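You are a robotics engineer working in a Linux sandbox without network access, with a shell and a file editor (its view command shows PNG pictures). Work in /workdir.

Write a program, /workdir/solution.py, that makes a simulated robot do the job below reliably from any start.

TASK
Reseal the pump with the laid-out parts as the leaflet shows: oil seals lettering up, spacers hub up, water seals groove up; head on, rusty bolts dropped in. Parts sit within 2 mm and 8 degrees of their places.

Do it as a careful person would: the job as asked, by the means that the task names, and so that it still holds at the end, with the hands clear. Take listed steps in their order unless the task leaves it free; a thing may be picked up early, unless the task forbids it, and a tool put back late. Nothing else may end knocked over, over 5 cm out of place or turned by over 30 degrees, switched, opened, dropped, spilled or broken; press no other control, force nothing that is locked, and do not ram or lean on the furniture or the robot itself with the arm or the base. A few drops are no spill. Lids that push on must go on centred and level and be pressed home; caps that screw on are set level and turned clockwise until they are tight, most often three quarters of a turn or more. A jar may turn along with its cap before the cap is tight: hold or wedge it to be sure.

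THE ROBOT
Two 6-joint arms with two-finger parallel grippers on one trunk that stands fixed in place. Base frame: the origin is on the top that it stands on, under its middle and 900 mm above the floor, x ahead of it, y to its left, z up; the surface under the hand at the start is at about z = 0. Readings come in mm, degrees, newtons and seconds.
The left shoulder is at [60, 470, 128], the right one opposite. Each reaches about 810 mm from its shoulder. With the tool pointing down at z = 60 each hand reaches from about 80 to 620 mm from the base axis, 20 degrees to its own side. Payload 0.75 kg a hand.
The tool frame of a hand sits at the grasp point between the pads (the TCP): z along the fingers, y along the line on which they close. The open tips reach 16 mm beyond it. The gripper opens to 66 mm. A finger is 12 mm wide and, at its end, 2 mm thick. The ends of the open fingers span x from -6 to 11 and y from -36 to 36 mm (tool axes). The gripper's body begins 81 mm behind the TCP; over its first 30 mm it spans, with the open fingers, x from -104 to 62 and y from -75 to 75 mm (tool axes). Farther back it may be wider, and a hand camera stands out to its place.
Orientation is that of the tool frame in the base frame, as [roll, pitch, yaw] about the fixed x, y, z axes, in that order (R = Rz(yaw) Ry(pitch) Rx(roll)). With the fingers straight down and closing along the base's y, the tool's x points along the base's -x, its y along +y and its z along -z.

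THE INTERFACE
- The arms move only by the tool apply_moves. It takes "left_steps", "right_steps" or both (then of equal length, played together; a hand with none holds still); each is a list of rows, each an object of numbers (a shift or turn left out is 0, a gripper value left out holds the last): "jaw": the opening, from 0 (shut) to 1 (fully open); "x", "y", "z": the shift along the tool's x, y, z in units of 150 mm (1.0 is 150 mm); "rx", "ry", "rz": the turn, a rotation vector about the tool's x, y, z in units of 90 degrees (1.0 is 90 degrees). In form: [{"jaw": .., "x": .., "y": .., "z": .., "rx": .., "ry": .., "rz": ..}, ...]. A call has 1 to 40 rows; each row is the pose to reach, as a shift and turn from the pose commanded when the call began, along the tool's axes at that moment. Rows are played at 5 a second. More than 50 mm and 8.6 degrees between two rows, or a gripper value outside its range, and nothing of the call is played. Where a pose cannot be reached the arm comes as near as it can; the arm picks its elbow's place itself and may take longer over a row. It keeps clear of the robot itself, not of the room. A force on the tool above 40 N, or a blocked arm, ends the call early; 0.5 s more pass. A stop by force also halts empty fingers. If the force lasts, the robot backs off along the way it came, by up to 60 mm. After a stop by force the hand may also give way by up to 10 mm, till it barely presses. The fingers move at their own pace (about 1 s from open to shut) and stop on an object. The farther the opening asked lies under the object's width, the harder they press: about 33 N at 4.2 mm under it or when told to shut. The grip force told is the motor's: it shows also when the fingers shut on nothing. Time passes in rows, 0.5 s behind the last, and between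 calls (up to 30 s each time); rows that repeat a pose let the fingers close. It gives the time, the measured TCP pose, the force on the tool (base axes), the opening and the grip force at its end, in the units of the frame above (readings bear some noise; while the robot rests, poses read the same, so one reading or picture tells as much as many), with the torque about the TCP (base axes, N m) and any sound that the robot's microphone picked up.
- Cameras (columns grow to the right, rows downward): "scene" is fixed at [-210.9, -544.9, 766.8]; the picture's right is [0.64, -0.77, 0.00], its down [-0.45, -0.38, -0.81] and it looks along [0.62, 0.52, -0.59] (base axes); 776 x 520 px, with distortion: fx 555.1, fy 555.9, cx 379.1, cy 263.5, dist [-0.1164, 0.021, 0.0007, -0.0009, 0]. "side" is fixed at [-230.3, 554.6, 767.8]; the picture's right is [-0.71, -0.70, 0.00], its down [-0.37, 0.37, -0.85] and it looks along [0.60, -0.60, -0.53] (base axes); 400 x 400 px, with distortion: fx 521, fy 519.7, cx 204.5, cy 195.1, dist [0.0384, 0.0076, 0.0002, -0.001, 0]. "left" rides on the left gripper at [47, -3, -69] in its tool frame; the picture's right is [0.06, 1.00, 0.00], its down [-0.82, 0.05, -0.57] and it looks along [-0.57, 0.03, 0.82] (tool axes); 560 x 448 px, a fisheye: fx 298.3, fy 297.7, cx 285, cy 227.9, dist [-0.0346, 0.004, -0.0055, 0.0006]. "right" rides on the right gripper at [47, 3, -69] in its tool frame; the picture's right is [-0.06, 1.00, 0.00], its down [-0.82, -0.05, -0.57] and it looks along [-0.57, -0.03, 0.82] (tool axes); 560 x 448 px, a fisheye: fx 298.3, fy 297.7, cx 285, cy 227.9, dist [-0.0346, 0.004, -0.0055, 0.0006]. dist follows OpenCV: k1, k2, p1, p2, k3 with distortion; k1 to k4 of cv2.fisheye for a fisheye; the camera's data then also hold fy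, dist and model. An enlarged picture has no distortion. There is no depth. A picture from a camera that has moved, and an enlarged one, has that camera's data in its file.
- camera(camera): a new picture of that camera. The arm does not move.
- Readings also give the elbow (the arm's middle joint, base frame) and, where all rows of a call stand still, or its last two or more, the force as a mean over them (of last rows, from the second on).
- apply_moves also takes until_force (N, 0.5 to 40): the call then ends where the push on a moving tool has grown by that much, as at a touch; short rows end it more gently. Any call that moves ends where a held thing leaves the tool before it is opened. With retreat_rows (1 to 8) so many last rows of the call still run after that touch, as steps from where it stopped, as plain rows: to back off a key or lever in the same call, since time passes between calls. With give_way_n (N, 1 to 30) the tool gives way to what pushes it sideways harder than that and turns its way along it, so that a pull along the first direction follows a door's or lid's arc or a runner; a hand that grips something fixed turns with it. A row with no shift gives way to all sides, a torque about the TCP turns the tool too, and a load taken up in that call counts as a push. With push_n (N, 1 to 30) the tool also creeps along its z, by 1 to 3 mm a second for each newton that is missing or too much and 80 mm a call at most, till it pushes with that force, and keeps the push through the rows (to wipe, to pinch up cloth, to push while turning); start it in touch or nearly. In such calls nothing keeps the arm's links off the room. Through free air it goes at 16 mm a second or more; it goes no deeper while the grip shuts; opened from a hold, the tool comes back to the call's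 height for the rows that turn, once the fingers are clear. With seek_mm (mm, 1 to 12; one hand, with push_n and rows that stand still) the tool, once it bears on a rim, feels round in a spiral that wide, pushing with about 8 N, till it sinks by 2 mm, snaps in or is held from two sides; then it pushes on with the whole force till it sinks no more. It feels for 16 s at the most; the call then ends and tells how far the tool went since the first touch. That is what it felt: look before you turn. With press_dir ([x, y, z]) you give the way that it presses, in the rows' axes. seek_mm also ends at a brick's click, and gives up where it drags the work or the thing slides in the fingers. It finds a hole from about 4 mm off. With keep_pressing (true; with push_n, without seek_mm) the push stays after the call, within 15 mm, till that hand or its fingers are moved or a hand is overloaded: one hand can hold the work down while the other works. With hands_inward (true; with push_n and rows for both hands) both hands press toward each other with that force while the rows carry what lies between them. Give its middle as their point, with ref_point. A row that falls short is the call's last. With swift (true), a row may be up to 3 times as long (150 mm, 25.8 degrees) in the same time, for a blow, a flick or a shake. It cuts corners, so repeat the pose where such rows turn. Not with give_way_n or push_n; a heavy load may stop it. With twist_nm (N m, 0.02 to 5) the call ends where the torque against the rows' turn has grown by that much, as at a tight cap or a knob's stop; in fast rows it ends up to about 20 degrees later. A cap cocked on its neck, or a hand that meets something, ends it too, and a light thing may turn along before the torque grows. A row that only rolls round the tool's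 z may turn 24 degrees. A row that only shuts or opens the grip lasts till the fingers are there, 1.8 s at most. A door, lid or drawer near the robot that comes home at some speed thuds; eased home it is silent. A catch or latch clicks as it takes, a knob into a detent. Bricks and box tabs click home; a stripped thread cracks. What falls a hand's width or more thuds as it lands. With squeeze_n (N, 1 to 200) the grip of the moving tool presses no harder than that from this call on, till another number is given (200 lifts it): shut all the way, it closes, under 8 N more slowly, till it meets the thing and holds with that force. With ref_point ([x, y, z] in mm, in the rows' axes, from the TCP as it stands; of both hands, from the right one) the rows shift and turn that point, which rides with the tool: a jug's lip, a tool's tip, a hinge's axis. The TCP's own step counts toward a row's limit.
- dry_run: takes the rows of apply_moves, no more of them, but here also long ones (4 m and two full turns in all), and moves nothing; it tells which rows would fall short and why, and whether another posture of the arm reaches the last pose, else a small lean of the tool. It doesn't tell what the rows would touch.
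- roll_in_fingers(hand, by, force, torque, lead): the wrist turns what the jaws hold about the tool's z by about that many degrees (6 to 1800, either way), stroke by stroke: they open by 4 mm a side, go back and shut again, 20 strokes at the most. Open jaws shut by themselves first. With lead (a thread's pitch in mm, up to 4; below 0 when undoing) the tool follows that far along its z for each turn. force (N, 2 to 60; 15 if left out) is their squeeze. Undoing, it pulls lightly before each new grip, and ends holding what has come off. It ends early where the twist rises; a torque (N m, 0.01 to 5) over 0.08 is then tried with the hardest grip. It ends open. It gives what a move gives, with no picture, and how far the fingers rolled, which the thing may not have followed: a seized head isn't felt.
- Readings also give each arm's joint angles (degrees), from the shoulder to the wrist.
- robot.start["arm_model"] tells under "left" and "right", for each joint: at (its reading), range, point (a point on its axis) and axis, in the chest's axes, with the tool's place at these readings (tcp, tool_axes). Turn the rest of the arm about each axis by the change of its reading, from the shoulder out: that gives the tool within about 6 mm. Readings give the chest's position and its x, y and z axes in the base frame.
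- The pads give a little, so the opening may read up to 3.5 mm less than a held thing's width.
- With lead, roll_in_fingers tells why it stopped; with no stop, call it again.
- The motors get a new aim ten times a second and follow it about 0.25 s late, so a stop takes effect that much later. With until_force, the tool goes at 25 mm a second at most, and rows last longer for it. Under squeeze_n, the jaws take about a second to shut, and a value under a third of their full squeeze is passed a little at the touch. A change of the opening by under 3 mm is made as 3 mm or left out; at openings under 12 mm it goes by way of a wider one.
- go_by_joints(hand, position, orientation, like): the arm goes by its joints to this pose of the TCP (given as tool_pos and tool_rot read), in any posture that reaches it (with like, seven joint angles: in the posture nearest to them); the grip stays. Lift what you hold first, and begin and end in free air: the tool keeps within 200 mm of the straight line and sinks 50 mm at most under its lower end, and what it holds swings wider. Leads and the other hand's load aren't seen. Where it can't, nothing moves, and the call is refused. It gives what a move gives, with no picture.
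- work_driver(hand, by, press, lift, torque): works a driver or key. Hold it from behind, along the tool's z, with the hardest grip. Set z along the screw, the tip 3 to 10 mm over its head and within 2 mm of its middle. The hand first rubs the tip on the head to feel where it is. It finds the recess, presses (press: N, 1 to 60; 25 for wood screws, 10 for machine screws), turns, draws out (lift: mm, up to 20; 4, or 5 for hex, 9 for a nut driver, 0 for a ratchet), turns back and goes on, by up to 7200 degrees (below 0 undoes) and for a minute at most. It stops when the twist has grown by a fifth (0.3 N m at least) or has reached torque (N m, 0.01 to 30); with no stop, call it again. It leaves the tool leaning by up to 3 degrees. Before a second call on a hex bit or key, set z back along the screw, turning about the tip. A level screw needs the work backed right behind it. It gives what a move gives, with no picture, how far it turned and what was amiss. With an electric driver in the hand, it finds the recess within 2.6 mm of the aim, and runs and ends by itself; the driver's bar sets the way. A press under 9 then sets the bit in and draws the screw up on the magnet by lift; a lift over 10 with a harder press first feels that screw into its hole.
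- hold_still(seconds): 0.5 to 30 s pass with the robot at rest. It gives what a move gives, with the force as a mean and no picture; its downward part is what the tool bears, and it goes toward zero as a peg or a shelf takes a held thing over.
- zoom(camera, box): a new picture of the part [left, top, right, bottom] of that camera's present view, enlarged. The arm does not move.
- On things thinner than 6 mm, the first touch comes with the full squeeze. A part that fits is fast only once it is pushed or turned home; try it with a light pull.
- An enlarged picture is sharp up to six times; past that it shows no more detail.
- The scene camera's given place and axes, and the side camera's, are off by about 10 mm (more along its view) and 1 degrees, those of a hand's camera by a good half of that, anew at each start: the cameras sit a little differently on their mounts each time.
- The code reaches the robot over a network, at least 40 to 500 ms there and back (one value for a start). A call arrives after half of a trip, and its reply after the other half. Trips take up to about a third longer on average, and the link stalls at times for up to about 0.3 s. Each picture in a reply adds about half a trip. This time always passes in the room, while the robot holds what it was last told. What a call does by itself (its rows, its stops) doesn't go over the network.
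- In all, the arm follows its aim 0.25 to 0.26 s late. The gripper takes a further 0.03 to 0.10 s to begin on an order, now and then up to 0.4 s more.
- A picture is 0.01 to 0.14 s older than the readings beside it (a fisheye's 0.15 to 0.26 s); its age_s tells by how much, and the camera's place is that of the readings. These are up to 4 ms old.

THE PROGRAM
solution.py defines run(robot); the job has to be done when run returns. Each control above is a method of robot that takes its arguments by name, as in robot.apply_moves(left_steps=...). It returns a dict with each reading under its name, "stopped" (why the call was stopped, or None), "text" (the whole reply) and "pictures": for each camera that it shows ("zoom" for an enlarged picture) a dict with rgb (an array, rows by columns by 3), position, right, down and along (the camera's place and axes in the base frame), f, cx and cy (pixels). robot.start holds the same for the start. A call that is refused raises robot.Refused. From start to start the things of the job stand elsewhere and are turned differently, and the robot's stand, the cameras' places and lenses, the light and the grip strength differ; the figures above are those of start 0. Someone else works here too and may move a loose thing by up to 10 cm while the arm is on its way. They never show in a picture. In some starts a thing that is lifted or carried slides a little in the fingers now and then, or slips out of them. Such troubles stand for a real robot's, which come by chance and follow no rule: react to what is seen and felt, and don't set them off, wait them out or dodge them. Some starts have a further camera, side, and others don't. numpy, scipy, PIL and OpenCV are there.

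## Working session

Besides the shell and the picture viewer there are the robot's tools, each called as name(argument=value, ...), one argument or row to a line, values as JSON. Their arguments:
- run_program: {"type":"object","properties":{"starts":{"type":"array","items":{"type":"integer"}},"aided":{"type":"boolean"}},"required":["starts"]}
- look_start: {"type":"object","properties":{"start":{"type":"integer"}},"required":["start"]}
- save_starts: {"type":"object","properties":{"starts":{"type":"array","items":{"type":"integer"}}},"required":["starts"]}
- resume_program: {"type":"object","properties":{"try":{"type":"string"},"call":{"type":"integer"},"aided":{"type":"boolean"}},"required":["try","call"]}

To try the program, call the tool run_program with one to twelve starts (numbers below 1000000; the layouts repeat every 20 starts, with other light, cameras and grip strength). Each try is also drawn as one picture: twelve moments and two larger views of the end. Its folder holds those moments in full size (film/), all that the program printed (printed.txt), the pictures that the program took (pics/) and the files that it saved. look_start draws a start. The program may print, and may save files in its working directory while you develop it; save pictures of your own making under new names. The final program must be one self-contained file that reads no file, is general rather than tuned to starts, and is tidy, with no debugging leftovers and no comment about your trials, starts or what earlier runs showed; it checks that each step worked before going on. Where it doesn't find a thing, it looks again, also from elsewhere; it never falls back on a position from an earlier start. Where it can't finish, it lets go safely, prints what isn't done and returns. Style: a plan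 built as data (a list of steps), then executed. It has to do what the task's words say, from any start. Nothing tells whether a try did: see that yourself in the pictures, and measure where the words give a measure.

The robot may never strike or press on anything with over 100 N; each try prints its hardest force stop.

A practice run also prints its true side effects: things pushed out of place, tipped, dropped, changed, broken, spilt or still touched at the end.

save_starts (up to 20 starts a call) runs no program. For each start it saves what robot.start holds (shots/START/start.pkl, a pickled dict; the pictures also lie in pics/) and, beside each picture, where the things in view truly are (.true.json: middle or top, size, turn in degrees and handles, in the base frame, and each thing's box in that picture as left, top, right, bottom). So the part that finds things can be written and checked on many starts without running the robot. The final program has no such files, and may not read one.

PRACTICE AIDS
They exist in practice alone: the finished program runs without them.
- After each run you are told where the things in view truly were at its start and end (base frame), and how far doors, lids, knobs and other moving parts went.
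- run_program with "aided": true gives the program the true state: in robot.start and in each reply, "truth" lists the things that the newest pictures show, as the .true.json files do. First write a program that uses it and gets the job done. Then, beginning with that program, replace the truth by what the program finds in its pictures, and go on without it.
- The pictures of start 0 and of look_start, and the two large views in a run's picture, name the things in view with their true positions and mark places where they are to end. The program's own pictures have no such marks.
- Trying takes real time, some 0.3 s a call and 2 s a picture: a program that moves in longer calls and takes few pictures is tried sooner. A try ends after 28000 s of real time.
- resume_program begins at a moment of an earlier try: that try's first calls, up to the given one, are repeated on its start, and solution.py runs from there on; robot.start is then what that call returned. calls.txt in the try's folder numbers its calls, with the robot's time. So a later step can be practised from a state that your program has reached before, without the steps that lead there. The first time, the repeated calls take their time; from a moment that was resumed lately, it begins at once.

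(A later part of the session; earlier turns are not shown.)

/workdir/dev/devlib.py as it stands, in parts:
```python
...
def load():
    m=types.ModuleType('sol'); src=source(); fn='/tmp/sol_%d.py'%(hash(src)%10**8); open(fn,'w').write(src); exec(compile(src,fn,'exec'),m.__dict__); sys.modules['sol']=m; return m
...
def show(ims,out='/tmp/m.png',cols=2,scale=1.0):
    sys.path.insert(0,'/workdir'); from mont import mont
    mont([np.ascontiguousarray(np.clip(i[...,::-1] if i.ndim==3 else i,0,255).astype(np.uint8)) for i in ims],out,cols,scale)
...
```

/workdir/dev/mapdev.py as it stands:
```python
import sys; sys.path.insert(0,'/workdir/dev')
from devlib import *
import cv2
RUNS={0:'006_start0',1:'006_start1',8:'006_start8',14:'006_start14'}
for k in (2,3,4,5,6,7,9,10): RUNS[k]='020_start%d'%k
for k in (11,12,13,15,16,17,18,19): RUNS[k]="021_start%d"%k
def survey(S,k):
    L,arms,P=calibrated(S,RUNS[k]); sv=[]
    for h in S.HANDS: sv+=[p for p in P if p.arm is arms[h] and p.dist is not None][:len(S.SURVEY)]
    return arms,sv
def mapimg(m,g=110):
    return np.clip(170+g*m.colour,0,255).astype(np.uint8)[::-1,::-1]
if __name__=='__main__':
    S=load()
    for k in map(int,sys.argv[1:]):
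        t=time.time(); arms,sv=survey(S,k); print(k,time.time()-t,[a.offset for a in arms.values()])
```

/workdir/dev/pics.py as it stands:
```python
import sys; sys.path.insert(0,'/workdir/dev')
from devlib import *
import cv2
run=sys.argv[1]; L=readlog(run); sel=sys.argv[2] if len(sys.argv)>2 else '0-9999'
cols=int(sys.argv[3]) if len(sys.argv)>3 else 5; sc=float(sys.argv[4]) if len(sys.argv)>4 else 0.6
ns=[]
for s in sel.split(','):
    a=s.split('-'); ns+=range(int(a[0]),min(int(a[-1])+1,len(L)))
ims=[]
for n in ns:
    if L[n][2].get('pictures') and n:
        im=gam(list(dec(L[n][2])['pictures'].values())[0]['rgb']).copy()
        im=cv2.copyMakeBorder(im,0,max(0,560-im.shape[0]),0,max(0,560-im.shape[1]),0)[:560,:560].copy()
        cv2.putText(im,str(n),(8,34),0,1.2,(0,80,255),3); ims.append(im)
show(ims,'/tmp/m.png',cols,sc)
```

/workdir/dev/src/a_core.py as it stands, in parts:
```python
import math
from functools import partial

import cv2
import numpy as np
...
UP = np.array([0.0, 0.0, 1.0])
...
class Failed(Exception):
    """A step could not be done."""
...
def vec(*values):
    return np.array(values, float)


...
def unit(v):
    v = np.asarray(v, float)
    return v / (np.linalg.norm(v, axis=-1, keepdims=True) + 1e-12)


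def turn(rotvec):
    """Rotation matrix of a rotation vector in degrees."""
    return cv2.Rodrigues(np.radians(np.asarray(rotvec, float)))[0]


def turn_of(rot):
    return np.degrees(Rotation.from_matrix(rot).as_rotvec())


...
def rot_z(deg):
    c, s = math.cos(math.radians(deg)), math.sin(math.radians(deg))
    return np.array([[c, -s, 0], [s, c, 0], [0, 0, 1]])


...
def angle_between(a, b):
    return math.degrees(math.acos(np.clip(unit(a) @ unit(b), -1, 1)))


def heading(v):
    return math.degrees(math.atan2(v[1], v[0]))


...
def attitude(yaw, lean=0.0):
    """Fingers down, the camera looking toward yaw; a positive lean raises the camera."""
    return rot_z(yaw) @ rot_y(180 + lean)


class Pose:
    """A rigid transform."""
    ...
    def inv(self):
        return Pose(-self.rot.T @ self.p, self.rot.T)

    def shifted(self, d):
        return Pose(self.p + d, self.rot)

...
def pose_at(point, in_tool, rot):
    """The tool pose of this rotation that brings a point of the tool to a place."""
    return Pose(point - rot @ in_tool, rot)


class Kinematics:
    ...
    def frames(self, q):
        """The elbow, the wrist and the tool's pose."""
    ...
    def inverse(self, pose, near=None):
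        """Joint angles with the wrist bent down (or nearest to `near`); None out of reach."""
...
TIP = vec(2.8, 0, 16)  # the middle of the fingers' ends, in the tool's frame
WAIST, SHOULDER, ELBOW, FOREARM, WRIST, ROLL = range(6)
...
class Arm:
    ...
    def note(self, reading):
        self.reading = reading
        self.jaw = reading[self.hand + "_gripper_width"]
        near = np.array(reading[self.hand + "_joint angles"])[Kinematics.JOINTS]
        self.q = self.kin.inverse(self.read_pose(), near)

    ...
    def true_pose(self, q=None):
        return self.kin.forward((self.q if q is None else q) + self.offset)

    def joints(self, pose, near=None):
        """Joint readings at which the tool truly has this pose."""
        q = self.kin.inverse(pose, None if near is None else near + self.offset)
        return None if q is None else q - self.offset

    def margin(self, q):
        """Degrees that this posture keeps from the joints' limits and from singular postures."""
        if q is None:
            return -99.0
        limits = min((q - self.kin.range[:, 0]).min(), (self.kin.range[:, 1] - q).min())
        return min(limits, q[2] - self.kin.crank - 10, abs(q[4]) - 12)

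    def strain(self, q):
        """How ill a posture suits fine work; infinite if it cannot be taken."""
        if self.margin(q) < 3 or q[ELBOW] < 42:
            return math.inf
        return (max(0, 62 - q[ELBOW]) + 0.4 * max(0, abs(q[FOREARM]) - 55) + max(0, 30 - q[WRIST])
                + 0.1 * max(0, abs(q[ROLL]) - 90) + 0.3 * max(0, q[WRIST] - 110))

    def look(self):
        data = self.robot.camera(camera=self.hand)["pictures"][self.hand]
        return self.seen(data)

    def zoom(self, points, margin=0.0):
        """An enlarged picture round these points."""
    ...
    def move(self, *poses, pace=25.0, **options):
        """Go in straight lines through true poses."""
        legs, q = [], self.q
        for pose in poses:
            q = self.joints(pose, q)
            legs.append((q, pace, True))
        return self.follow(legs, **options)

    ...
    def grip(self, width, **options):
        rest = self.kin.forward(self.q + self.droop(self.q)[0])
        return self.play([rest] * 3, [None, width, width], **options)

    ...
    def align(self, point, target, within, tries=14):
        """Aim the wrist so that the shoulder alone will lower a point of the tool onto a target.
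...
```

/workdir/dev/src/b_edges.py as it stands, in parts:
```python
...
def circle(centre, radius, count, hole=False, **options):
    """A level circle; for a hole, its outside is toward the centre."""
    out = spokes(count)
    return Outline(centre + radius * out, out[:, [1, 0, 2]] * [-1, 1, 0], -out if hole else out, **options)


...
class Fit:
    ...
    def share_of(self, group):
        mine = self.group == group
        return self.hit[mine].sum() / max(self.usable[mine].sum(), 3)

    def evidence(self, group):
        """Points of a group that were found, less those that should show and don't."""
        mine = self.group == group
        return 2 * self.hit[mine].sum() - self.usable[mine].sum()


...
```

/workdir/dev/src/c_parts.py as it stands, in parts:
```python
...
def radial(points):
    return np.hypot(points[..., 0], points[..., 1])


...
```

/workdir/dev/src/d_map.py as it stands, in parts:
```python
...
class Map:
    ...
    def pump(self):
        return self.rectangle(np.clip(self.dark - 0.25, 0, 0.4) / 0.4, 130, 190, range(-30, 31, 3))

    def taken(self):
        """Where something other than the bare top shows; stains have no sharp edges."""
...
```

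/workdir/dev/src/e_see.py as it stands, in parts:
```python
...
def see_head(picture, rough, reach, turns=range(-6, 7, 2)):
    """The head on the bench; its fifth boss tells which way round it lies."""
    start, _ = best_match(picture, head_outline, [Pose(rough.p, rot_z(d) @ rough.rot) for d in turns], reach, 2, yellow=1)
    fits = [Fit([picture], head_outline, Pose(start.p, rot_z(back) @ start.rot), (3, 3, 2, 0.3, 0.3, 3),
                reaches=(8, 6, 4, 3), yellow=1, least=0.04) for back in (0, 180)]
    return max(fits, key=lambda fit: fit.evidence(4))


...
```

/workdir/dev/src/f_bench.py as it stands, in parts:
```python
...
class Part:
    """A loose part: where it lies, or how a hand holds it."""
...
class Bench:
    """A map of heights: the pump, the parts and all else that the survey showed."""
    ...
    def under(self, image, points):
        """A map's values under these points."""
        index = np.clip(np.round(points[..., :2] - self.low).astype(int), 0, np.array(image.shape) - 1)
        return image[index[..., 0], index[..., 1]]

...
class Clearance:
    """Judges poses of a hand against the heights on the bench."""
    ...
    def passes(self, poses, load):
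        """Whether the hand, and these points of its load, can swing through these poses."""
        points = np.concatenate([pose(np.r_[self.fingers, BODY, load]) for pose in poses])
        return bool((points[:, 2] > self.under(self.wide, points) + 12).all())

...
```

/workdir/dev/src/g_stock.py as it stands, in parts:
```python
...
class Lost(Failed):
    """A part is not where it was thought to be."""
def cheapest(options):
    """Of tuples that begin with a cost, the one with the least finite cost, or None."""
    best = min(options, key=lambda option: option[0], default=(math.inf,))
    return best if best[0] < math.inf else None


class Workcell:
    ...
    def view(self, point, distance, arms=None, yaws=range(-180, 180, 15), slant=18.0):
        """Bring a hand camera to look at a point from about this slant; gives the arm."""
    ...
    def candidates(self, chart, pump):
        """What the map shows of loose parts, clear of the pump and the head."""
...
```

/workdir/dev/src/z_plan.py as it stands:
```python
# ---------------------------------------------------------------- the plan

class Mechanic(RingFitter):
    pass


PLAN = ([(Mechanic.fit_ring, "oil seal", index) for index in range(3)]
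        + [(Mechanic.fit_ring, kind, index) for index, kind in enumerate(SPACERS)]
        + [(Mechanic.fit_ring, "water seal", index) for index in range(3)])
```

View /tmp/m.png

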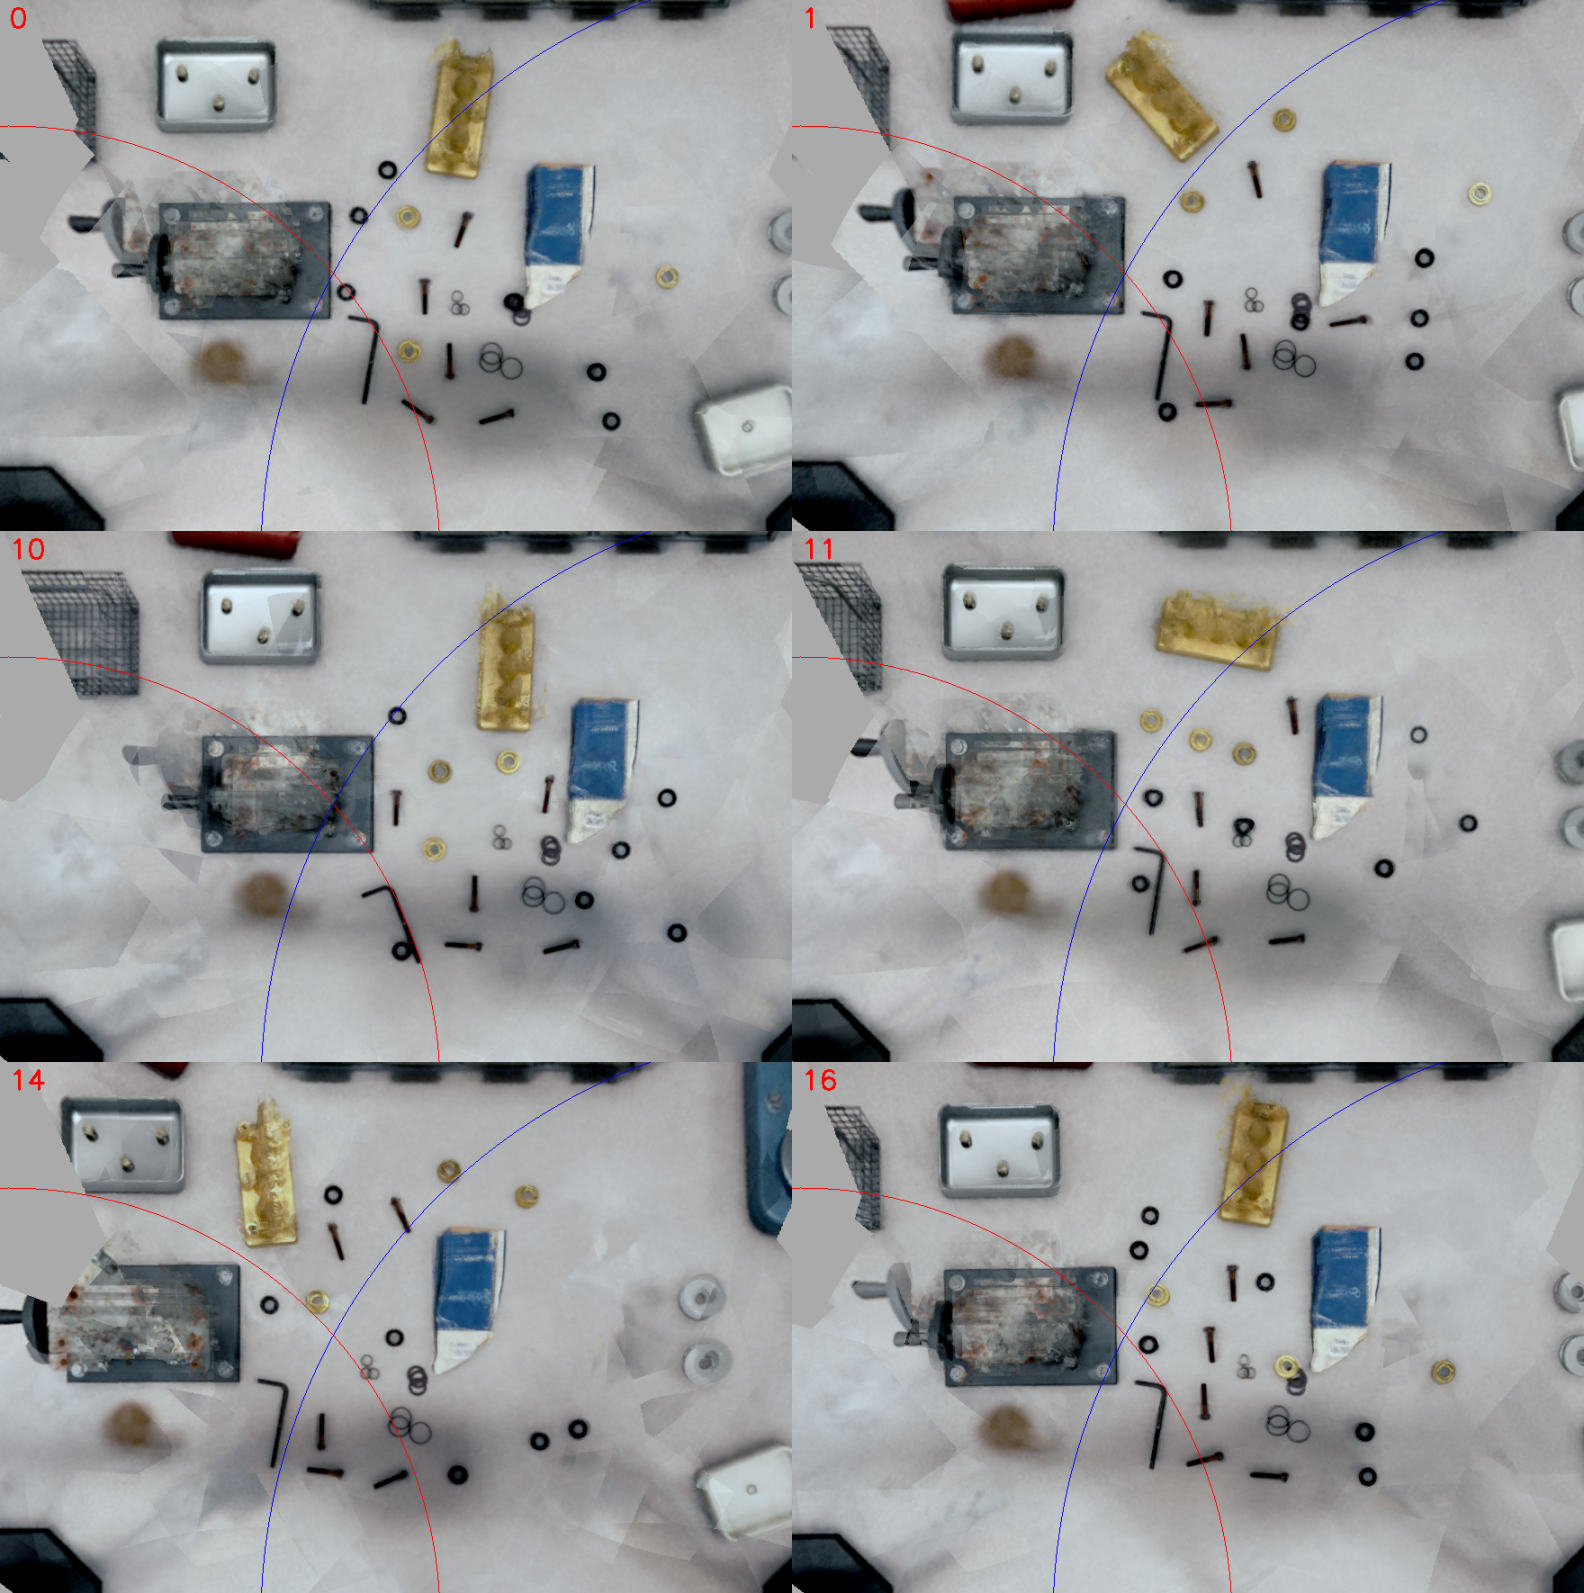

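```bash
cd /workdir; grep -n "PAD *=" dev/*.py; cat > /tmp/k.py <<'E'
import sys; sys.path.insert(0,'/workdir/dev')
from devlib import *
S=load(); S.note=print; S.OPT={}
w=pickle.load(open('/workdir/runs/022_start0/ck_8.pkl','rb')); k=w.left.kin
print(k.upper,k.crank,k.fore,k.hand,k.sign,k.range,k.shoulder,w.left.offset,w.left.mount.p)
t=time.time()
p=S.Pose((400,200,100),S.attitude(0,0))
for i in range(1000): q=w.left.joints(p)
print(time.time()-t); t=time.time()
for i in range(1000): w.left.true_pose(q)
print(time.time()-t); t=time.time()
for i in range(1000): w.left.strain(q)
print(time.time()-t)
E
python /tmp/k.py; ls runs | tr '\n' ' '; grep -h "grasp\|held" runs/01[3-9]_start*/out.txt | head -30
```

```text
dev/exp1.py:5:PAD=vec(2.8,0,16)
305.91583809930466 11.224737030941577 300.02351574156546 199.73134702719832 [-1.  1.  1. -1.  1. -1.] [[-175.  175.]
 [-104.   70.]
 [   2.  178.]
 [-175.  175.]
 [-105.  126.]
 [-175.  175.]] [ 60.  469.8 128. ] [-1.6  -0.33  0.93  4.48 -0.69 -0.17] [ 54.17  -8.53 -79.95]
0.014685869216918945
0.019770145416259766
0.00541234016418457
002_start0 003_start0 004_start0 004_start1 005_start0 006_start0 006_start1 006_start14 006_start8 007_start0 008_start0 009_start0 009_start1 010_start0 010_start1 010_start8 011_start0 012_start0 013_start0 013_start1 013_start14 013_start8 014_start0 014_start1 014_start8 015_start8 016_start8 017_start8 018_start0 018_start8 019_start8 020_start10 020_start2 020_start3 020_start4 020_start5 020_start6 020_start7 020_start9 021_start11 021_start12 021_start13 021_start15 021_start16 021_start17 021_start18 021_start19 022_start0 022_start12 023_start12 023_start16 023_start17 024_start12 024_start16 024_start17 [13] STOPPED stopped in row 2 (left hand): the held thing left the tool; the commanded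 pose is now the measured one
[56] held 25.2
[8] held 25.2 [-0.9  -0.1  36.32]
[28] STOPPED stopped in row 3 (left hand): the held thing left the tool; the commanded pose is now the measured one
[8] held 25.2 [-1.09 -0.02 36.79] [ 45.8   36.79  71.7  -24.49  57.39  54.64]
[8] held 25.2 [-0.83 -0.24 36.2 ] [ 45.88  37.11  71.2  -24.64  57.92  54.45]
[8] held 25.4 [-0.   -0.33 36.86] [ 45.8   36.95  71.42 -24.66  57.52  54.34]
[5] grasp (0, -42, -15, -10) [ 50.56  49.42  57.08 -27.27  31.26  45.01]
[8] held 26.2 [-2.2  -1.65 36.6 ]
[17] grasp (0, -42, -15, -10) [ 51.3   54.58  47.09 -25.31  36.02  42.9 ]
[20] held 24.3 [ 5.05  8.39 37.23]
[29] grasp (0, -42, -15, -10) [ 50.6   60.26  35.95 -22.26  40.94  38.89]
[32] held 27.0 [ 3.74  7.88 36.13]
[5] grasp (0, -30, 0, 0) [ 46.65  35.85  74.91 -31.12  53.17  59.78]
[8] held 25.4 [-0.98 -0.53 36.95]
[17] grasp (0, -27, 0, 0) [ 46.34  35.65  74.19 -27.48  55.46  57.23]
[20] held 25.2 [-1.4  -0.73 37.37]
[29] grasp (0, -27, 0, 0) [ 45.94  35.45  74.56 -27.33  55.03  56.55]
[32] held 25.4 [-2.01 -1.   37.16]
[41] grasp (0, -30, 0, 0) [ 46.88  34.86  76.7  -31.95  53.28  62.17]
[44] held 25.4 [-0.86 -0.6  37.16]
[5] grasp (0, -30, 0, 0) [ 46.65  35.88  74.86 -31.04  53.09  59.52]
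[8] held 25.4 [-0.23 -0.1  37.06]
```

```bash
cd /workdir; python dev/pics.py 024_start16 350-360,400-410,434-442 3 0.8
```

```text
(no output)
```

View /tmp/m.png

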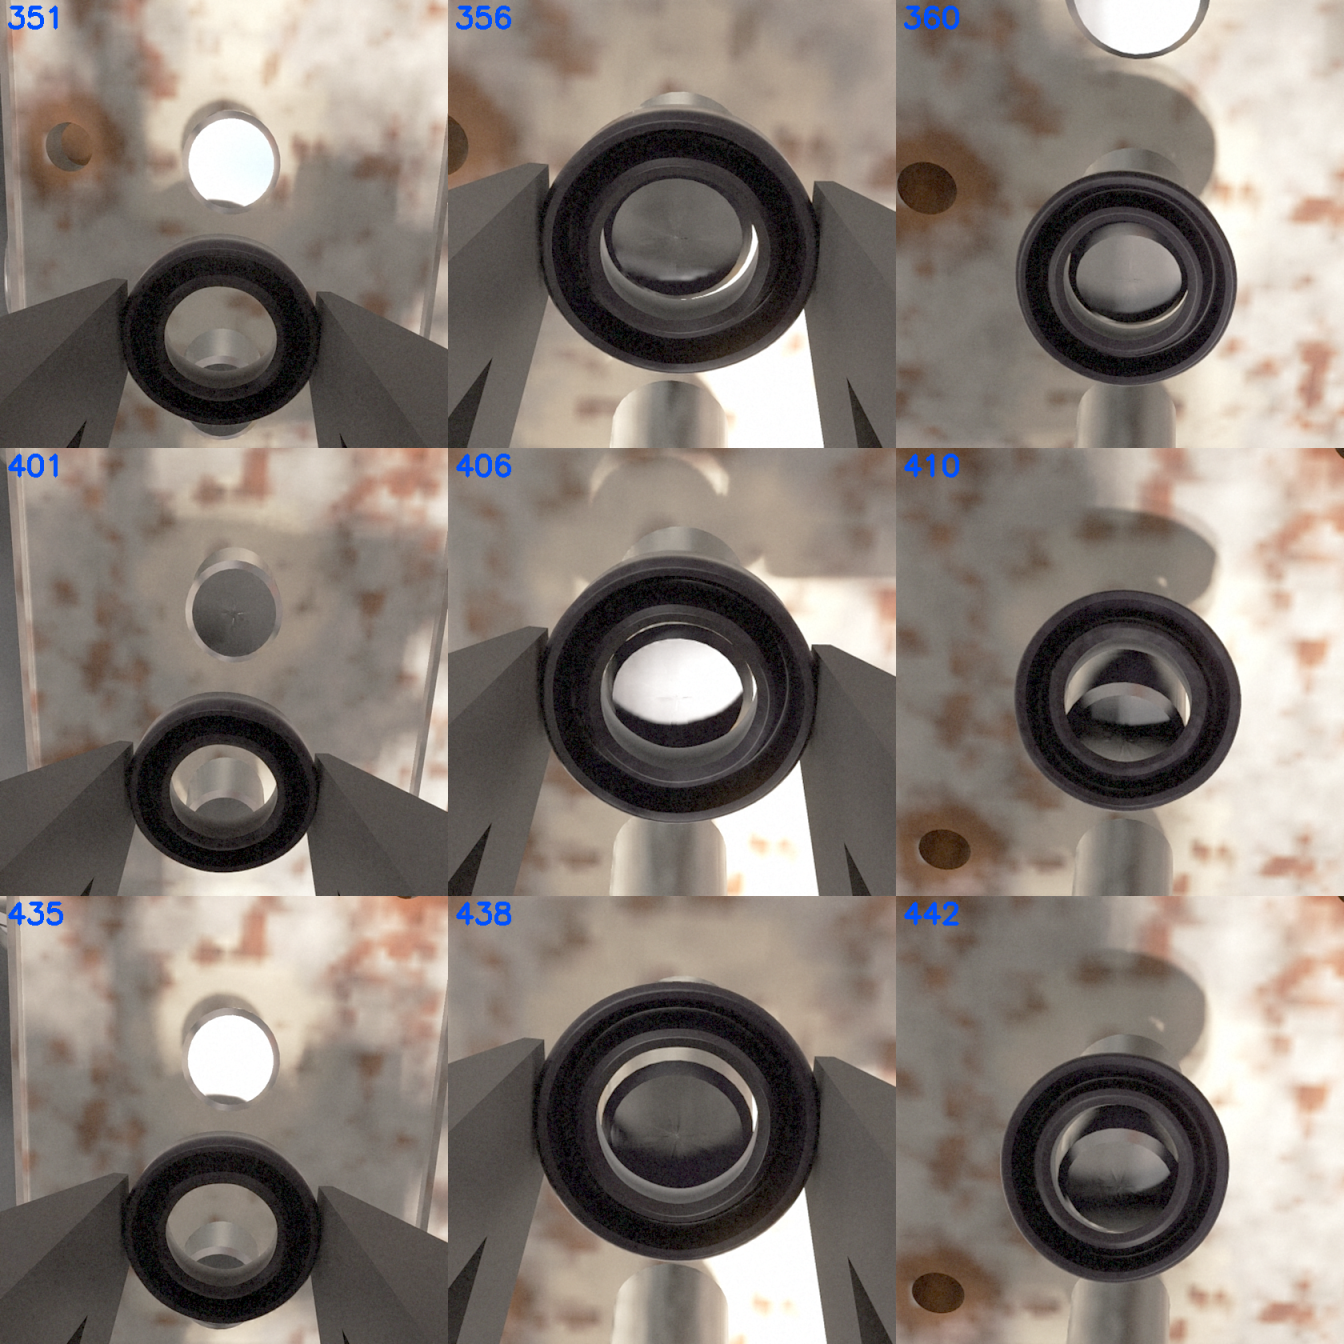

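```bash
cd /workdir; cat > dev/src/j_head.py <<'E'
# ---------------------------------------------------------------- fitting the head

HEAD_WEIGHT = 11.0
TOWER_GRIP = 37.5 * UP  # where the fingertips take the middle tower
TOWER_WIDTH = 26.0
SHOULDER_TORQUE = 11.6  # N m with which the shoulder still lifts
PLATE = np.array([(x, y, 0) for x in np.linspace(-29, 29, 6) for y in np.linspace(-66, 66, 12)])


def tower_grasp(side, lean, askew=0.0, roll=0.0):
    """The tool's pose in the head's frame; the fingers close across the head's width."""
    return pose_at(TOWER_GRIP, TIP, rot_z(side) @ turn((roll, 0, 0)) @ attitude(askew, lean))


def shoulder_torque(arm, pose):
    """What the arm's own weight and the head's ask of the shoulder."""
    elbow, wrist, tool = arm.kin.frames(arm.kin.inverse(pose))
    weights = 20.6 * (elbow - arm.kin.shoulder) + 12.5 * (wrist - elbow) + 4.35 * (tool.p - wrist)
    out = rot_z(heading(wrist - arm.kin.shoulder))[:, 0]
    return (weights + 10.3 * (tool(TIP) - arm.kin.shoulder)) @ out / 1000


def swung(arm, pose, rise, waist, twist):
    """A tool's pose after the elbow has raised the wrist, the waist has turned and the hand has swung round the wrist."""
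    elbow, wrist, _ = arm.kin.frames(arm.kin.inverse(pose))
    z = wrist[2] - elbow[2] + rise
    wrist = elbow + unit((wrist - elbow) * [1, 1, 0]) * math.sqrt(arm.kin.fore ** 2 - z ** 2) + z * UP
    wrist = arm.kin.shoulder + rot_z(waist) @ (wrist - arm.kin.shoulder)
    return pose_at(wrist, -arm.kin.hand * UP, rot_z(waist + twist) @ pose.rot)


class HeadFitter(RingFitter):
    """Brings the head within the shoulder's strength and sets it on the pump."""

    def find_head(self, part):
        """Look at the head on the bench; gives whether its fifth boss was made out."""
        self.view(part.middle, 170, [self.left], slant=10)
        picture = self.left.zoom(part.pose(HOLES + BOSS_HEIGHT * UP), 26)
        fit, lead = see_head(picture, part.pose, 16)
        note("head", fit.pose.p, fit.pose.p - part.pose.p, heading(fit.pose.rot[:, 0]), fit.share, lead, [fit.share_of(k) for k in range(7)])
        if fit.share < 0.5:
            raise Lost("the head is not where it stood")
        part.pose = fit.pose
        return lead > 12

    def carrying_grasp(self, part):
        """A grasp in which the left arm can lift the head and set it on the pump; None if there is none."""
        arm, clearance, options = self.left, Clearance(self.bench, 42, part), []
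        for side in (-90, 90):
            for lean in range(-20, 16, 5):
                grasp = tower_grasp(side, lean)
                poses = [part.pose @ grasp, self.pump @ grasp]
                poses += [poses[0].shifted(130 * UP), poses[1].shifted(40 * UP)]
                cost = sum(arm.strain(arm.joints(pose)) for pose in poses) / 2 + 0.3 * abs(lean + 5)
                if cost < math.inf and max(shoulder_torque(arm, pose) for pose in poses) < SHOULDER_TORQUE:
                    options.append((cost + clearance.cost(poses[0]), grasp))
        best = cheapest(options)
        return best and best[1]

    def hops(self, part):
        """Grasps, and turns of waist and hand that bring the head to a free spot nearer by; the best first."""
        arm, room, clearance = self.left, self.bench.room(part), Clearance(self.bench, 42, part)
        turns = [(waist, twist) for waist in range(-60, 31, 3) for twist in range(-160, 161, 10)]
        by_waist, by_both = (np.array([rot_z(waist + k * twist).T for waist, twist in turns]) for k in (0, 1))
        options = []
        for side, lean, askew, roll in product((-90, 90), range(-42, -11, 6), (-14, -7, 0, 7, 14), (-10, -5, 0, 5, 10)):
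            grasp = tower_grasp(side, lean, askew, roll)
            pose = part.pose @ grasp
            q = arm.joints(pose)
            if arm.margin(q) < 3 or q[ELBOW] < 36 or clearance.cost(pose) > 0:
                continue
            wrist = pose(-arm.kin.hand * UP)
            plate = ((wrist - arm.kin.shoulder) @ by_waist)[:, None] + (part.pose(PLATE) - wrist) @ by_both
            reach, gap = radial(plate.mean(1)), self.bench.under(room, plate + arm.kin.shoulder).min(1)
            cost = (np.maximum(0, reach - 400) * 0.5 + np.maximum(0, 16 - gap) * 2 + np.abs(turns) @ (0.1, 0.04)
                    + 0.5 * max(0, 60 - q[ELBOW]) + 0.2 * abs(lean) + 0.5 * abs(askew) + 0.9 * abs(roll))
            nearer = reach < radial(part.pose.p - arm.kin.shoulder) - 30
            options += [(cost[k], grasp, *turns[k]) for k in np.flatnonzero(nearer & (gap > 7))]
        return [option[1:] for option in sorted(options, key=lambda option: option[0])]

    def plan_hop(self, part):
        """The grasp, the rise and the turns of the best hop whose way is clear."""
        arm, clearance = self.left, Clearance(self.bench, 42, part)
        for grasp, waist, twist in self.hops(part):
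            start, load = part.pose @ grasp, grasp.inv()(PLATE)
            end = swung(arm, start, 0, waist, twist)
            if arm.margin(arm.joints(end)) < 6 or clearance.cost(end) > 0:
                continue
            for rise in (26, 38, 52):
                path = [swung(arm, start, rise, waist * t, twist * t) for t in np.linspace(0, 1, 24)]
                joints = np.array([q for q in map(arm.joints, path) if arm.margin(q) > 3])
                if len(joints) < len(path) or np.abs(np.diff(joints, axis=0)).max() > 25:
                    break
                if clearance.passes(path, load):
                    return grasp, rise, waist, twist
        raise Failed("there is no way to bring the head nearer")

    def take_head(self, part, grasp):
        arm = self.left
        goal = part.pose @ grasp
        self.go(arm, goal.shifted(-34 * goal.rot[:, 2]), 44)
        arm.move(goal.shifted(-10 * goal.rot[:, 2]), goal, pace=6)
        arm.align(TIP, goal(TIP), 1.0, 4)
        arm.grip(0, squeeze_n=200)
        part.hold = arm.true_pose().inv() @ part.pose
        note("took head", arm.jaw, part.pose.inv()(arm.true_pose()(TIP)))
        self.check_head_held()

    def check_head_held(self):
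        if abs(self.left.jaw - TOWER_WIDTH) > 3:
            raise Lost("the head is not in the fingers")

    def let_go_of_head(self, part):
        arm = self.left
        arm.load = 0.0
        arm.grip(None)
        arm.grip(44, squeeze_n=200)
        pose = arm.true_pose() @ part.hold
        part.pose, part.hold = Pose(pose.p, rot_z(heading(pose.rot[:, 0]))), None
        arm.move(arm.true_pose().shifted(-34 * arm.true_pose().rot[:, 2]), pace=8)

    def hop(self, part):
        """Far out the shoulder cannot lift the head, but it can hold still while the other joints move it."""
        arm = self.left
        grasp, rise, waist, twist = self.plan_hop(part)
        note("hop", rise, waist, twist, arm.joints(part.pose @ grasp))
        self.take_head(part, grasp)
        start, level = arm.true_pose(), part.pose.p[2]
        arm.load = HEAD_WEIGHT
        for extra in (0, 4, 8, 14):
            arm.move(swung(arm, start, rise + extra, 0, 0), pace=5, rest=2)
            note("lifted", (arm.true_pose() @ part.hold).p - part.pose.p, arm.q, arm.reading["left_ft_force"], arm.jaw)
            if arm.true_pose()(TIP)[2] > start(TIP)[2] + rise - 5:
                break
        else:
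            raise Lost("the head did not come up")
        lifted = arm.true_pose()
        count = 2 + int(max(abs(waist + twist) / 4, abs(twist) / 4, abs(waist)))
        eased = (1 - np.cos(np.linspace(0, math.pi, count)[1:])) / 2
        arm.move(*[swung(arm, lifted, 0, waist * t, twist * t) for t in eased], rest=2)
        note("swung", (arm.true_pose() @ part.hold).p, arm.q, arm.reading["left_ft_force"], arm.jaw)
        arm.look()
        self.check_head_held()
        above = arm.true_pose()
        arm.move(swung(arm, above, level - 4 - (above @ part.hold).p[2], 0, 0), pace=4, rest=2)
        note("set down", (arm.true_pose() @ part.hold).p, arm.q)
        self.let_go_of_head(part)
        part.pose.p[2] = level

    def set_head_on(self, part):
        arm = self.left
        load = part.hold(PLATE)

        def head_at(offset):
            return self.pump.shifted(self.pump.rot @ offset) @ part.hold.inv()

        arm.load = HEAD_WEIGHT
        arm.move(arm.true_pose().shifted(25 * UP), pace=5)
        note("lifted", (arm.true_pose() @ part.hold).p - part.pose.p, arm.q, arm.reading["left_ft_force"], arm.jaw)
        self.go(arm, head_at(vec(-70, 0, 36)), load=load, pace=18)
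        self.check_head_held()
        arm.look()
        picture = arm.zoom(np.r_[self.pump(HOLES), (arm.true_pose() @ part.hold)(HOLES + BOSS_HEIGHT * UP)], 12)
        fit = see_held_head(picture, part.hold)
        hold = picture.tool.inv() @ fit.pose
        note("head in hand", (part.hold.inv() @ hold).p, turn_of((part.hold.inv() @ hold).rot), fit.share, [fit.share_of(k) for k in range(7)])
        if fit.share > 0.4:
            part.hold = hold
        fit = Fit([picture], pump_outline, self.pump, (1, 1, 1, 0.1, 0.1, 0.3), reaches=(8, 6, 4, 3), least=0.03)
        note("pump beside head", fit.pose.p - self.pump.p, turn_of(self.pump.rot.T @ fit.pose.rot), fit.share, [fit.share_of(k) for k in range(6)])
        arm.move(head_at(vec(0, 0, 32)), pace=8)
        arm.move(head_at(vec(0, 0, 24)), pace=3)
        for z in (24, 11, -3):
            if z < 24:
                arm.move(head_at(z * UP), pace=2, rest=2)
            if z > 0:
                arm.align(part.hold.p, self.pump(z * UP), 0.6, 6)
            off = self.pump.inv() @ arm.true_pose() @ part.hold
            note("over pump", z, off.p, turn_of(off.rot), arm.reading["left_ft_force"])
        arm.look()
        self.let_go_of_head(part)

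    def fit_head(self, part):
        for _ in range(4):
            known = self.find_head(part)
            grasp = self.carrying_grasp(part) if known else None
            if grasp:
                break
            self.hop(part)
        else:
            raise Failed("the head could not be brought within reach")
        self.take_head(part, grasp)
        self.set_head_on(part)
        self.find_head(part)
        off = self.pump.inv() @ part.pose
        note("RESULT head", off.p, turn_of(off.rot))
        part.fitted = True
E
python - <<'E'
import re
f='/workdir/dev/src/e_see.py'; s=open(f).read()
s=s.replace('''    """The head on the bench; its fifth boss tells which way round it lies."""''','''    """The standing head, and how clearly its fifth boss tells which way round it is."""''')
s=s.replace('''    return max(fits, key=lambda fit: fit.evidence(4))
''','''    return max(fits, key=lambda fit: fit.evidence(4)), abs(fits[0].evidence(4) - fits[1].evidence(4))


def see_held_head(picture, hold):
    """The head between the fingers: it can swivel about the line on which they close."""
    rough = picture.tool @ hold
    return Fit([picture], head_outline, rough, (1, 1.5, 1, 2, 1, 1.5), rough.rot, (14, 10, 8, 6, 4, 3), 1, 0.04)
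''')
open(f,'w').write(s)
f='/workdir/dev/src/a_core.py'; s=open(f).read()
s=s.replace("from functools import partial\n","from functools import partial\nfrom itertools import product\n")
open(f,'w').write(s)
f='/workdir/dev/src/z_plan.py'; s=open(f).read()
s=s.replace("class Mechanic(RingFitter)","class Mechanic(HeadFitter)")
open(f,'w').write(s)
E
cat > dev/t_hop.py <<'E'
import sys; sys.path.insert(0,'/workdir/dev')
from mapdev import *
S=load(); S.note=lambda *a:None; S.OPT={}
from sol import *
def cell(k):
    f=f'/tmp/cell{k}.pkl'
    if not os.path.exists(f):
        arms,sv=survey(S,k); m=S.Map(sv)
        for a in arms.values(): a.robot=None
        pickle.dump((arms,m),open(f,'wb'))
    arms,m=pickle.load(open(f,'rb'))
    w=S.Mechanic.__new__(S.Mechanic); w.left,w.right=w.arms=[arms['left'],arms['right']]; w.parts=[]; w.level=0.; w.active=None
    mid,yaw,_=m.pump(); w.pump=Pose(mid+81*UP,rot_z(yaw)); w.parts=w.candidates(m,w.pump); w.bench=Bench(m,w.pump,w.parts); w.chart=m
    return w
if __name__=='__main__':
  ims=[]
  for k in (map(int,sys.argv[1:]) if sys.argv[1:] else range(20)):
    w=cell(k); m=w.chart; t=time.time()
    for p in w.parts:
        if p.kind in('seal','spacer') and not S.OPT.get('rings'): p.hold=1
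    head=w.parts[0]; im=np.ascontiguousarray(mapimg(m)); txt=''
    def px(p): return (int(m.dark.shape[1]-1-(p[1]-m.low[1])),int(m.dark.shape[0]-1-(p[0]-m.low[0])))
    for i in range(4):
        g=[]
        for back in (0,180):
            hp=Part('head',Pose(head.pose.p,rot_z(back)@head.pose.rot)); head.hold=1; g.append(w.carrying_grasp(hp)); head.hold=None
        if all(g): txt+=' carry %.1f'%max(shoulder_torque(w.left,(head.pose@g[0]).shifted(130*UP)),shoulder_torque(w.left,w.pump@g[0])); break
        try: grasp,rise,waist,twist=w.plan_hop(head)
        except Failed as e: txt+=' FAIL'; break
        q=w.left.joints(head.pose@grasp); st=head.pose@grasp
        for tt in np.linspace(0,1,20): cv2.circle(im,px((swung(w.left,st,rise,waist*tt,twist*tt)@grasp.inv()).p),2,(255,0,0),-1)
        head.pose=swung(w.left,st,0,waist,twist)@grasp.inv()
        cv2.polylines(im,[np.int32([px(p) for p in head.pose([(-29,-66,0),(29,-66,0),(29,66,0),(-29,66,0)])])],True,(255,0,0),2)
        txt+=' | q2 %.0f q3 %.0f tilt %.0f rise %d waist %d twist %d -> (%d,%d) r %d'%(q[1],q[2],angle_between(grasp.rot[:,2],-UP),rise,waist,twist,*head.pose.p[:2],radial(head.pose.p-w.left.kin.shoulder))
    print(k,txt,'%.1fs'%(time.time()-t),flush=True); cv2.putText(im,str(k),(10,40),0,1.4,(255,0,0),3); ims.append(im[:,80:720])
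  show(ims,'/tmp/m.png',5,0.5)
E
python dev/t_hop.py
```

```text
0  | q2 50 q3 57 tilt 45 rise 26 waist -39 twist 140 -> (135,57) r 419 carry 10.8 0.2s
1  | q2 56 q3 46 tilt 45 rise 26 waist -39 twist 70 -> (159,7) r 472 carry 11.2 0.3s
2  | q2 49 q3 57 tilt 42 rise 26 waist -33 twist 150 -> (178,65) r 421 carry 10.8 0.4s
3  | q2 45 q3 64 tilt 42 rise 52 waist -24 twist 90 -> (148,78) r 401 carry 10.3 0.7s
4  | q2 40 q3 73 tilt 42 rise 26 waist -27 twist 100 -> (157,93) r 388 carry 9.6 0.8s
5  | q2 51 q3 54 tilt 45 rise 26 waist -36 twist 130 -> (159,46) r 435 carry 10.9 0.2s
6  | q2 45 q3 65 tilt 43 rise 52 waist -33 twist -130 -> (122,63) r 411 carry 11.0 0.5s
7  | q2 47 q3 59 tilt 42 rise 26 waist -42 twist -110 -> (153,68) r 412 carry 10.6 0.3s
8  | q2 35 q3 80 tilt 36 rise 26 waist -33 twist 110 -> (156,105) r 377 carry 9.2 0.8s
9  | q2 46 q3 62 tilt 42 rise 38 waist -39 twist 130 -> (98,70) r 401 carry 10.6 0.4s
10  | q2 59 q3 39 tilt 45 rise 26 waist -39 twist 110 -> (119,-8) r 481 | q2 21 q3 97 tilt 18 rise 26 waist 0 twist -90 -> (83,75) r 395 carry 11.4 1.2s
11  | q2 53 q3 51 tilt 45 rise 52 waist -36 twist -100 -> (129,22) r 452 carry 11.3 0.2s
12  | q2 34 q3 80 tilt 30 rise 52 waist -48 twist -110 -> (124,83) r 391 carry 9.5 0.6s
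13  | q2 47 q3 61 tilt 45 rise 52 waist -45 twist -80 -> (119,41) r 432 carry 10.7 0.3s
14  | q2 31 q3 84 tilt 30 rise 26 waist -42 twist 120 -> (159,105) r 377 carry 9.0 0.6s
15  | q2 45 q3 64 tilt 42 rise 38 waist -33 twist 130 -> (140,75) r 402 carry 10.8 0.4s
16  | q2 52 q3 51 tilt 45 rise 26 waist -36 twist 140 -> (168,50) r 433 carry 10.7 0.1s
17  | q2 40 q3 74 tilt 42 rise 52 waist -42 twist -120 -> (118,85) r 389 carry 9.9 0.6s
18  | q2 36 q3 78 tilt 36 rise 26 waist -42 twist 120 -> (155,98) r 383 carry 9.4 0.8s
19  | q2 40 q3 74 tilt 42 rise 52 waist -39 twist 110 -> (169,89) r 395 carry 11.0 0.7s
```

View /tmp/m.png

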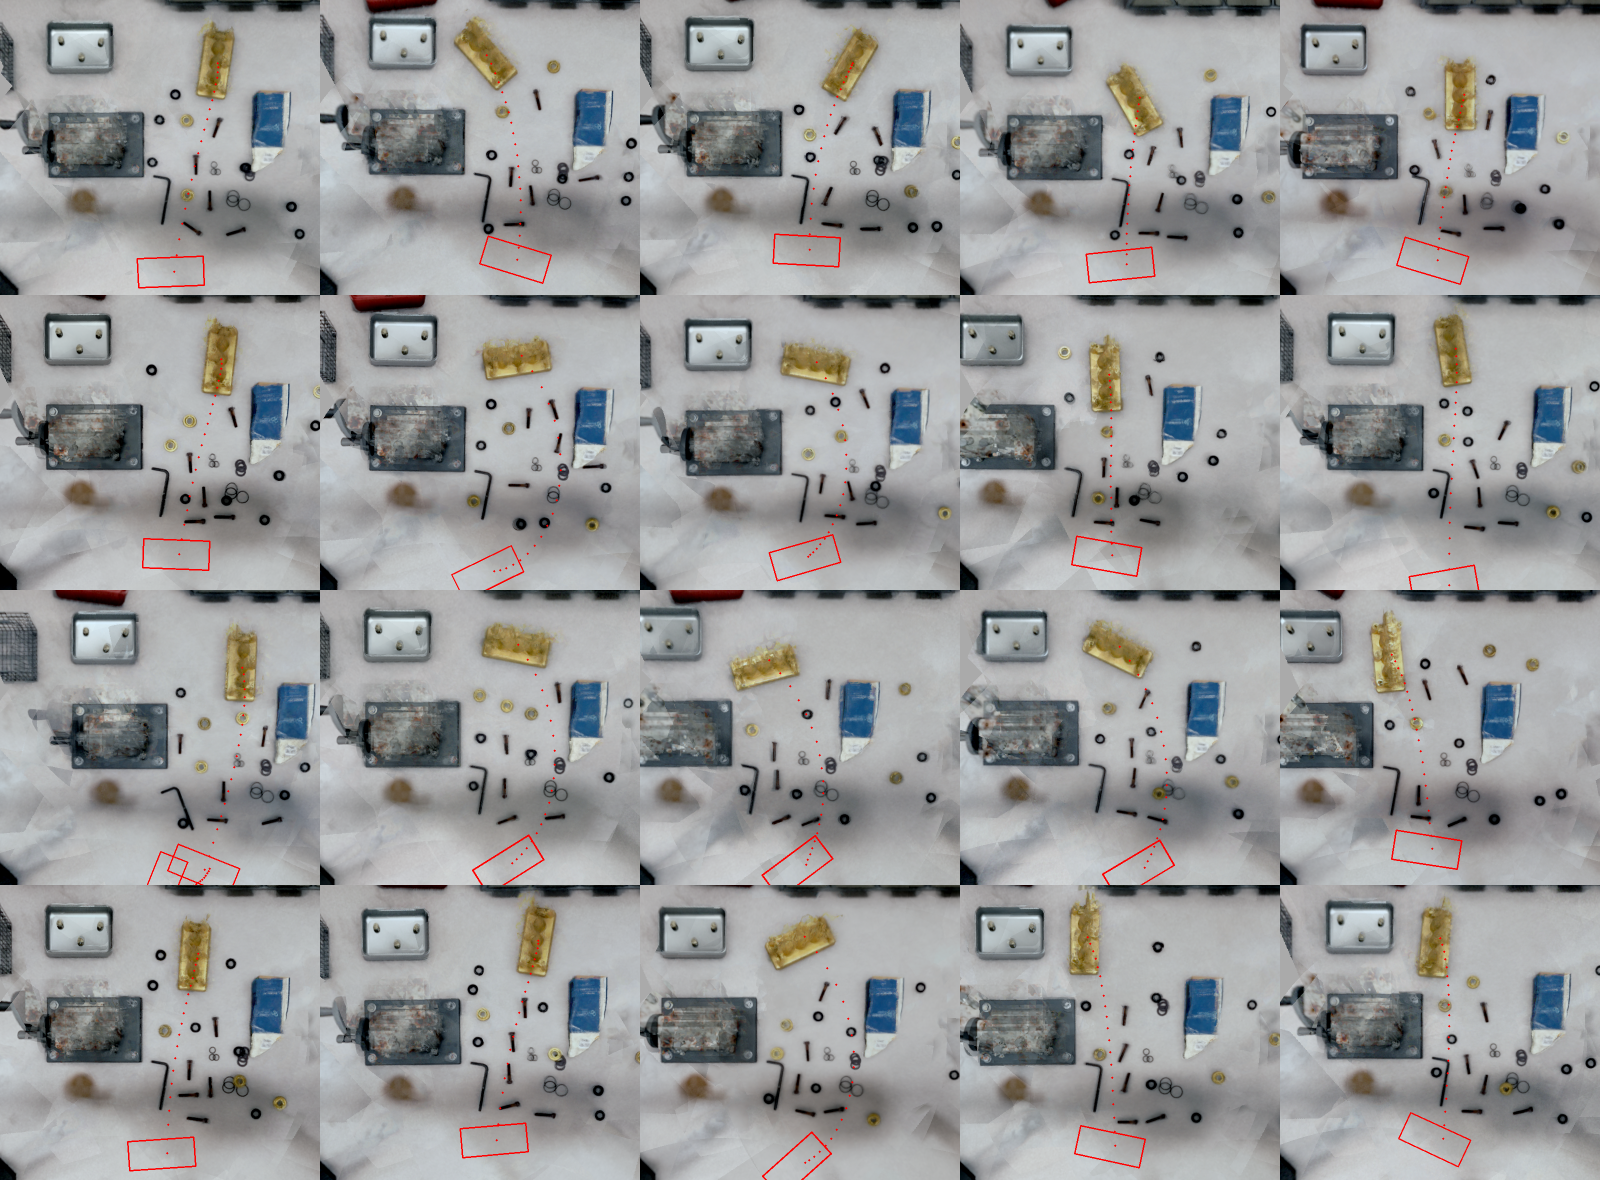

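```bash
cd /workdir; cat > /tmp/h2.py <<'E'
import sys; sys.path.insert(0,'/workdir/dev')
from mapdev import *
S=load(); ims=[]
for k in (0,10,14,17):
    arms,sv=survey(S,k); m=S.Map(sv,3,S.vec(-100,-400),S.vec(300,480)); im=np.ascontiguousarray(mapimg(m))
    def px(p): return (int(m.dark.shape[1]-1-(p[1]-m.low[1])),int(m.dark.shape[0]-1-(p[0]-m.low[0])))
    im[m.taken()[::-1,::-1]]//=np.uint8([1,2,2])
    for x in (0,50,90): cv2.line(im,px((x,-400)),px((x,480)),(0,0,255),1)
    cv2.putText(im,str(k),(10,30),0,1,(255,0,0),2); ims.append(im)
show(ims,'/tmp/m.png',2,0.7)
E
python /tmp/h2.py
```

```text
(no output)
```

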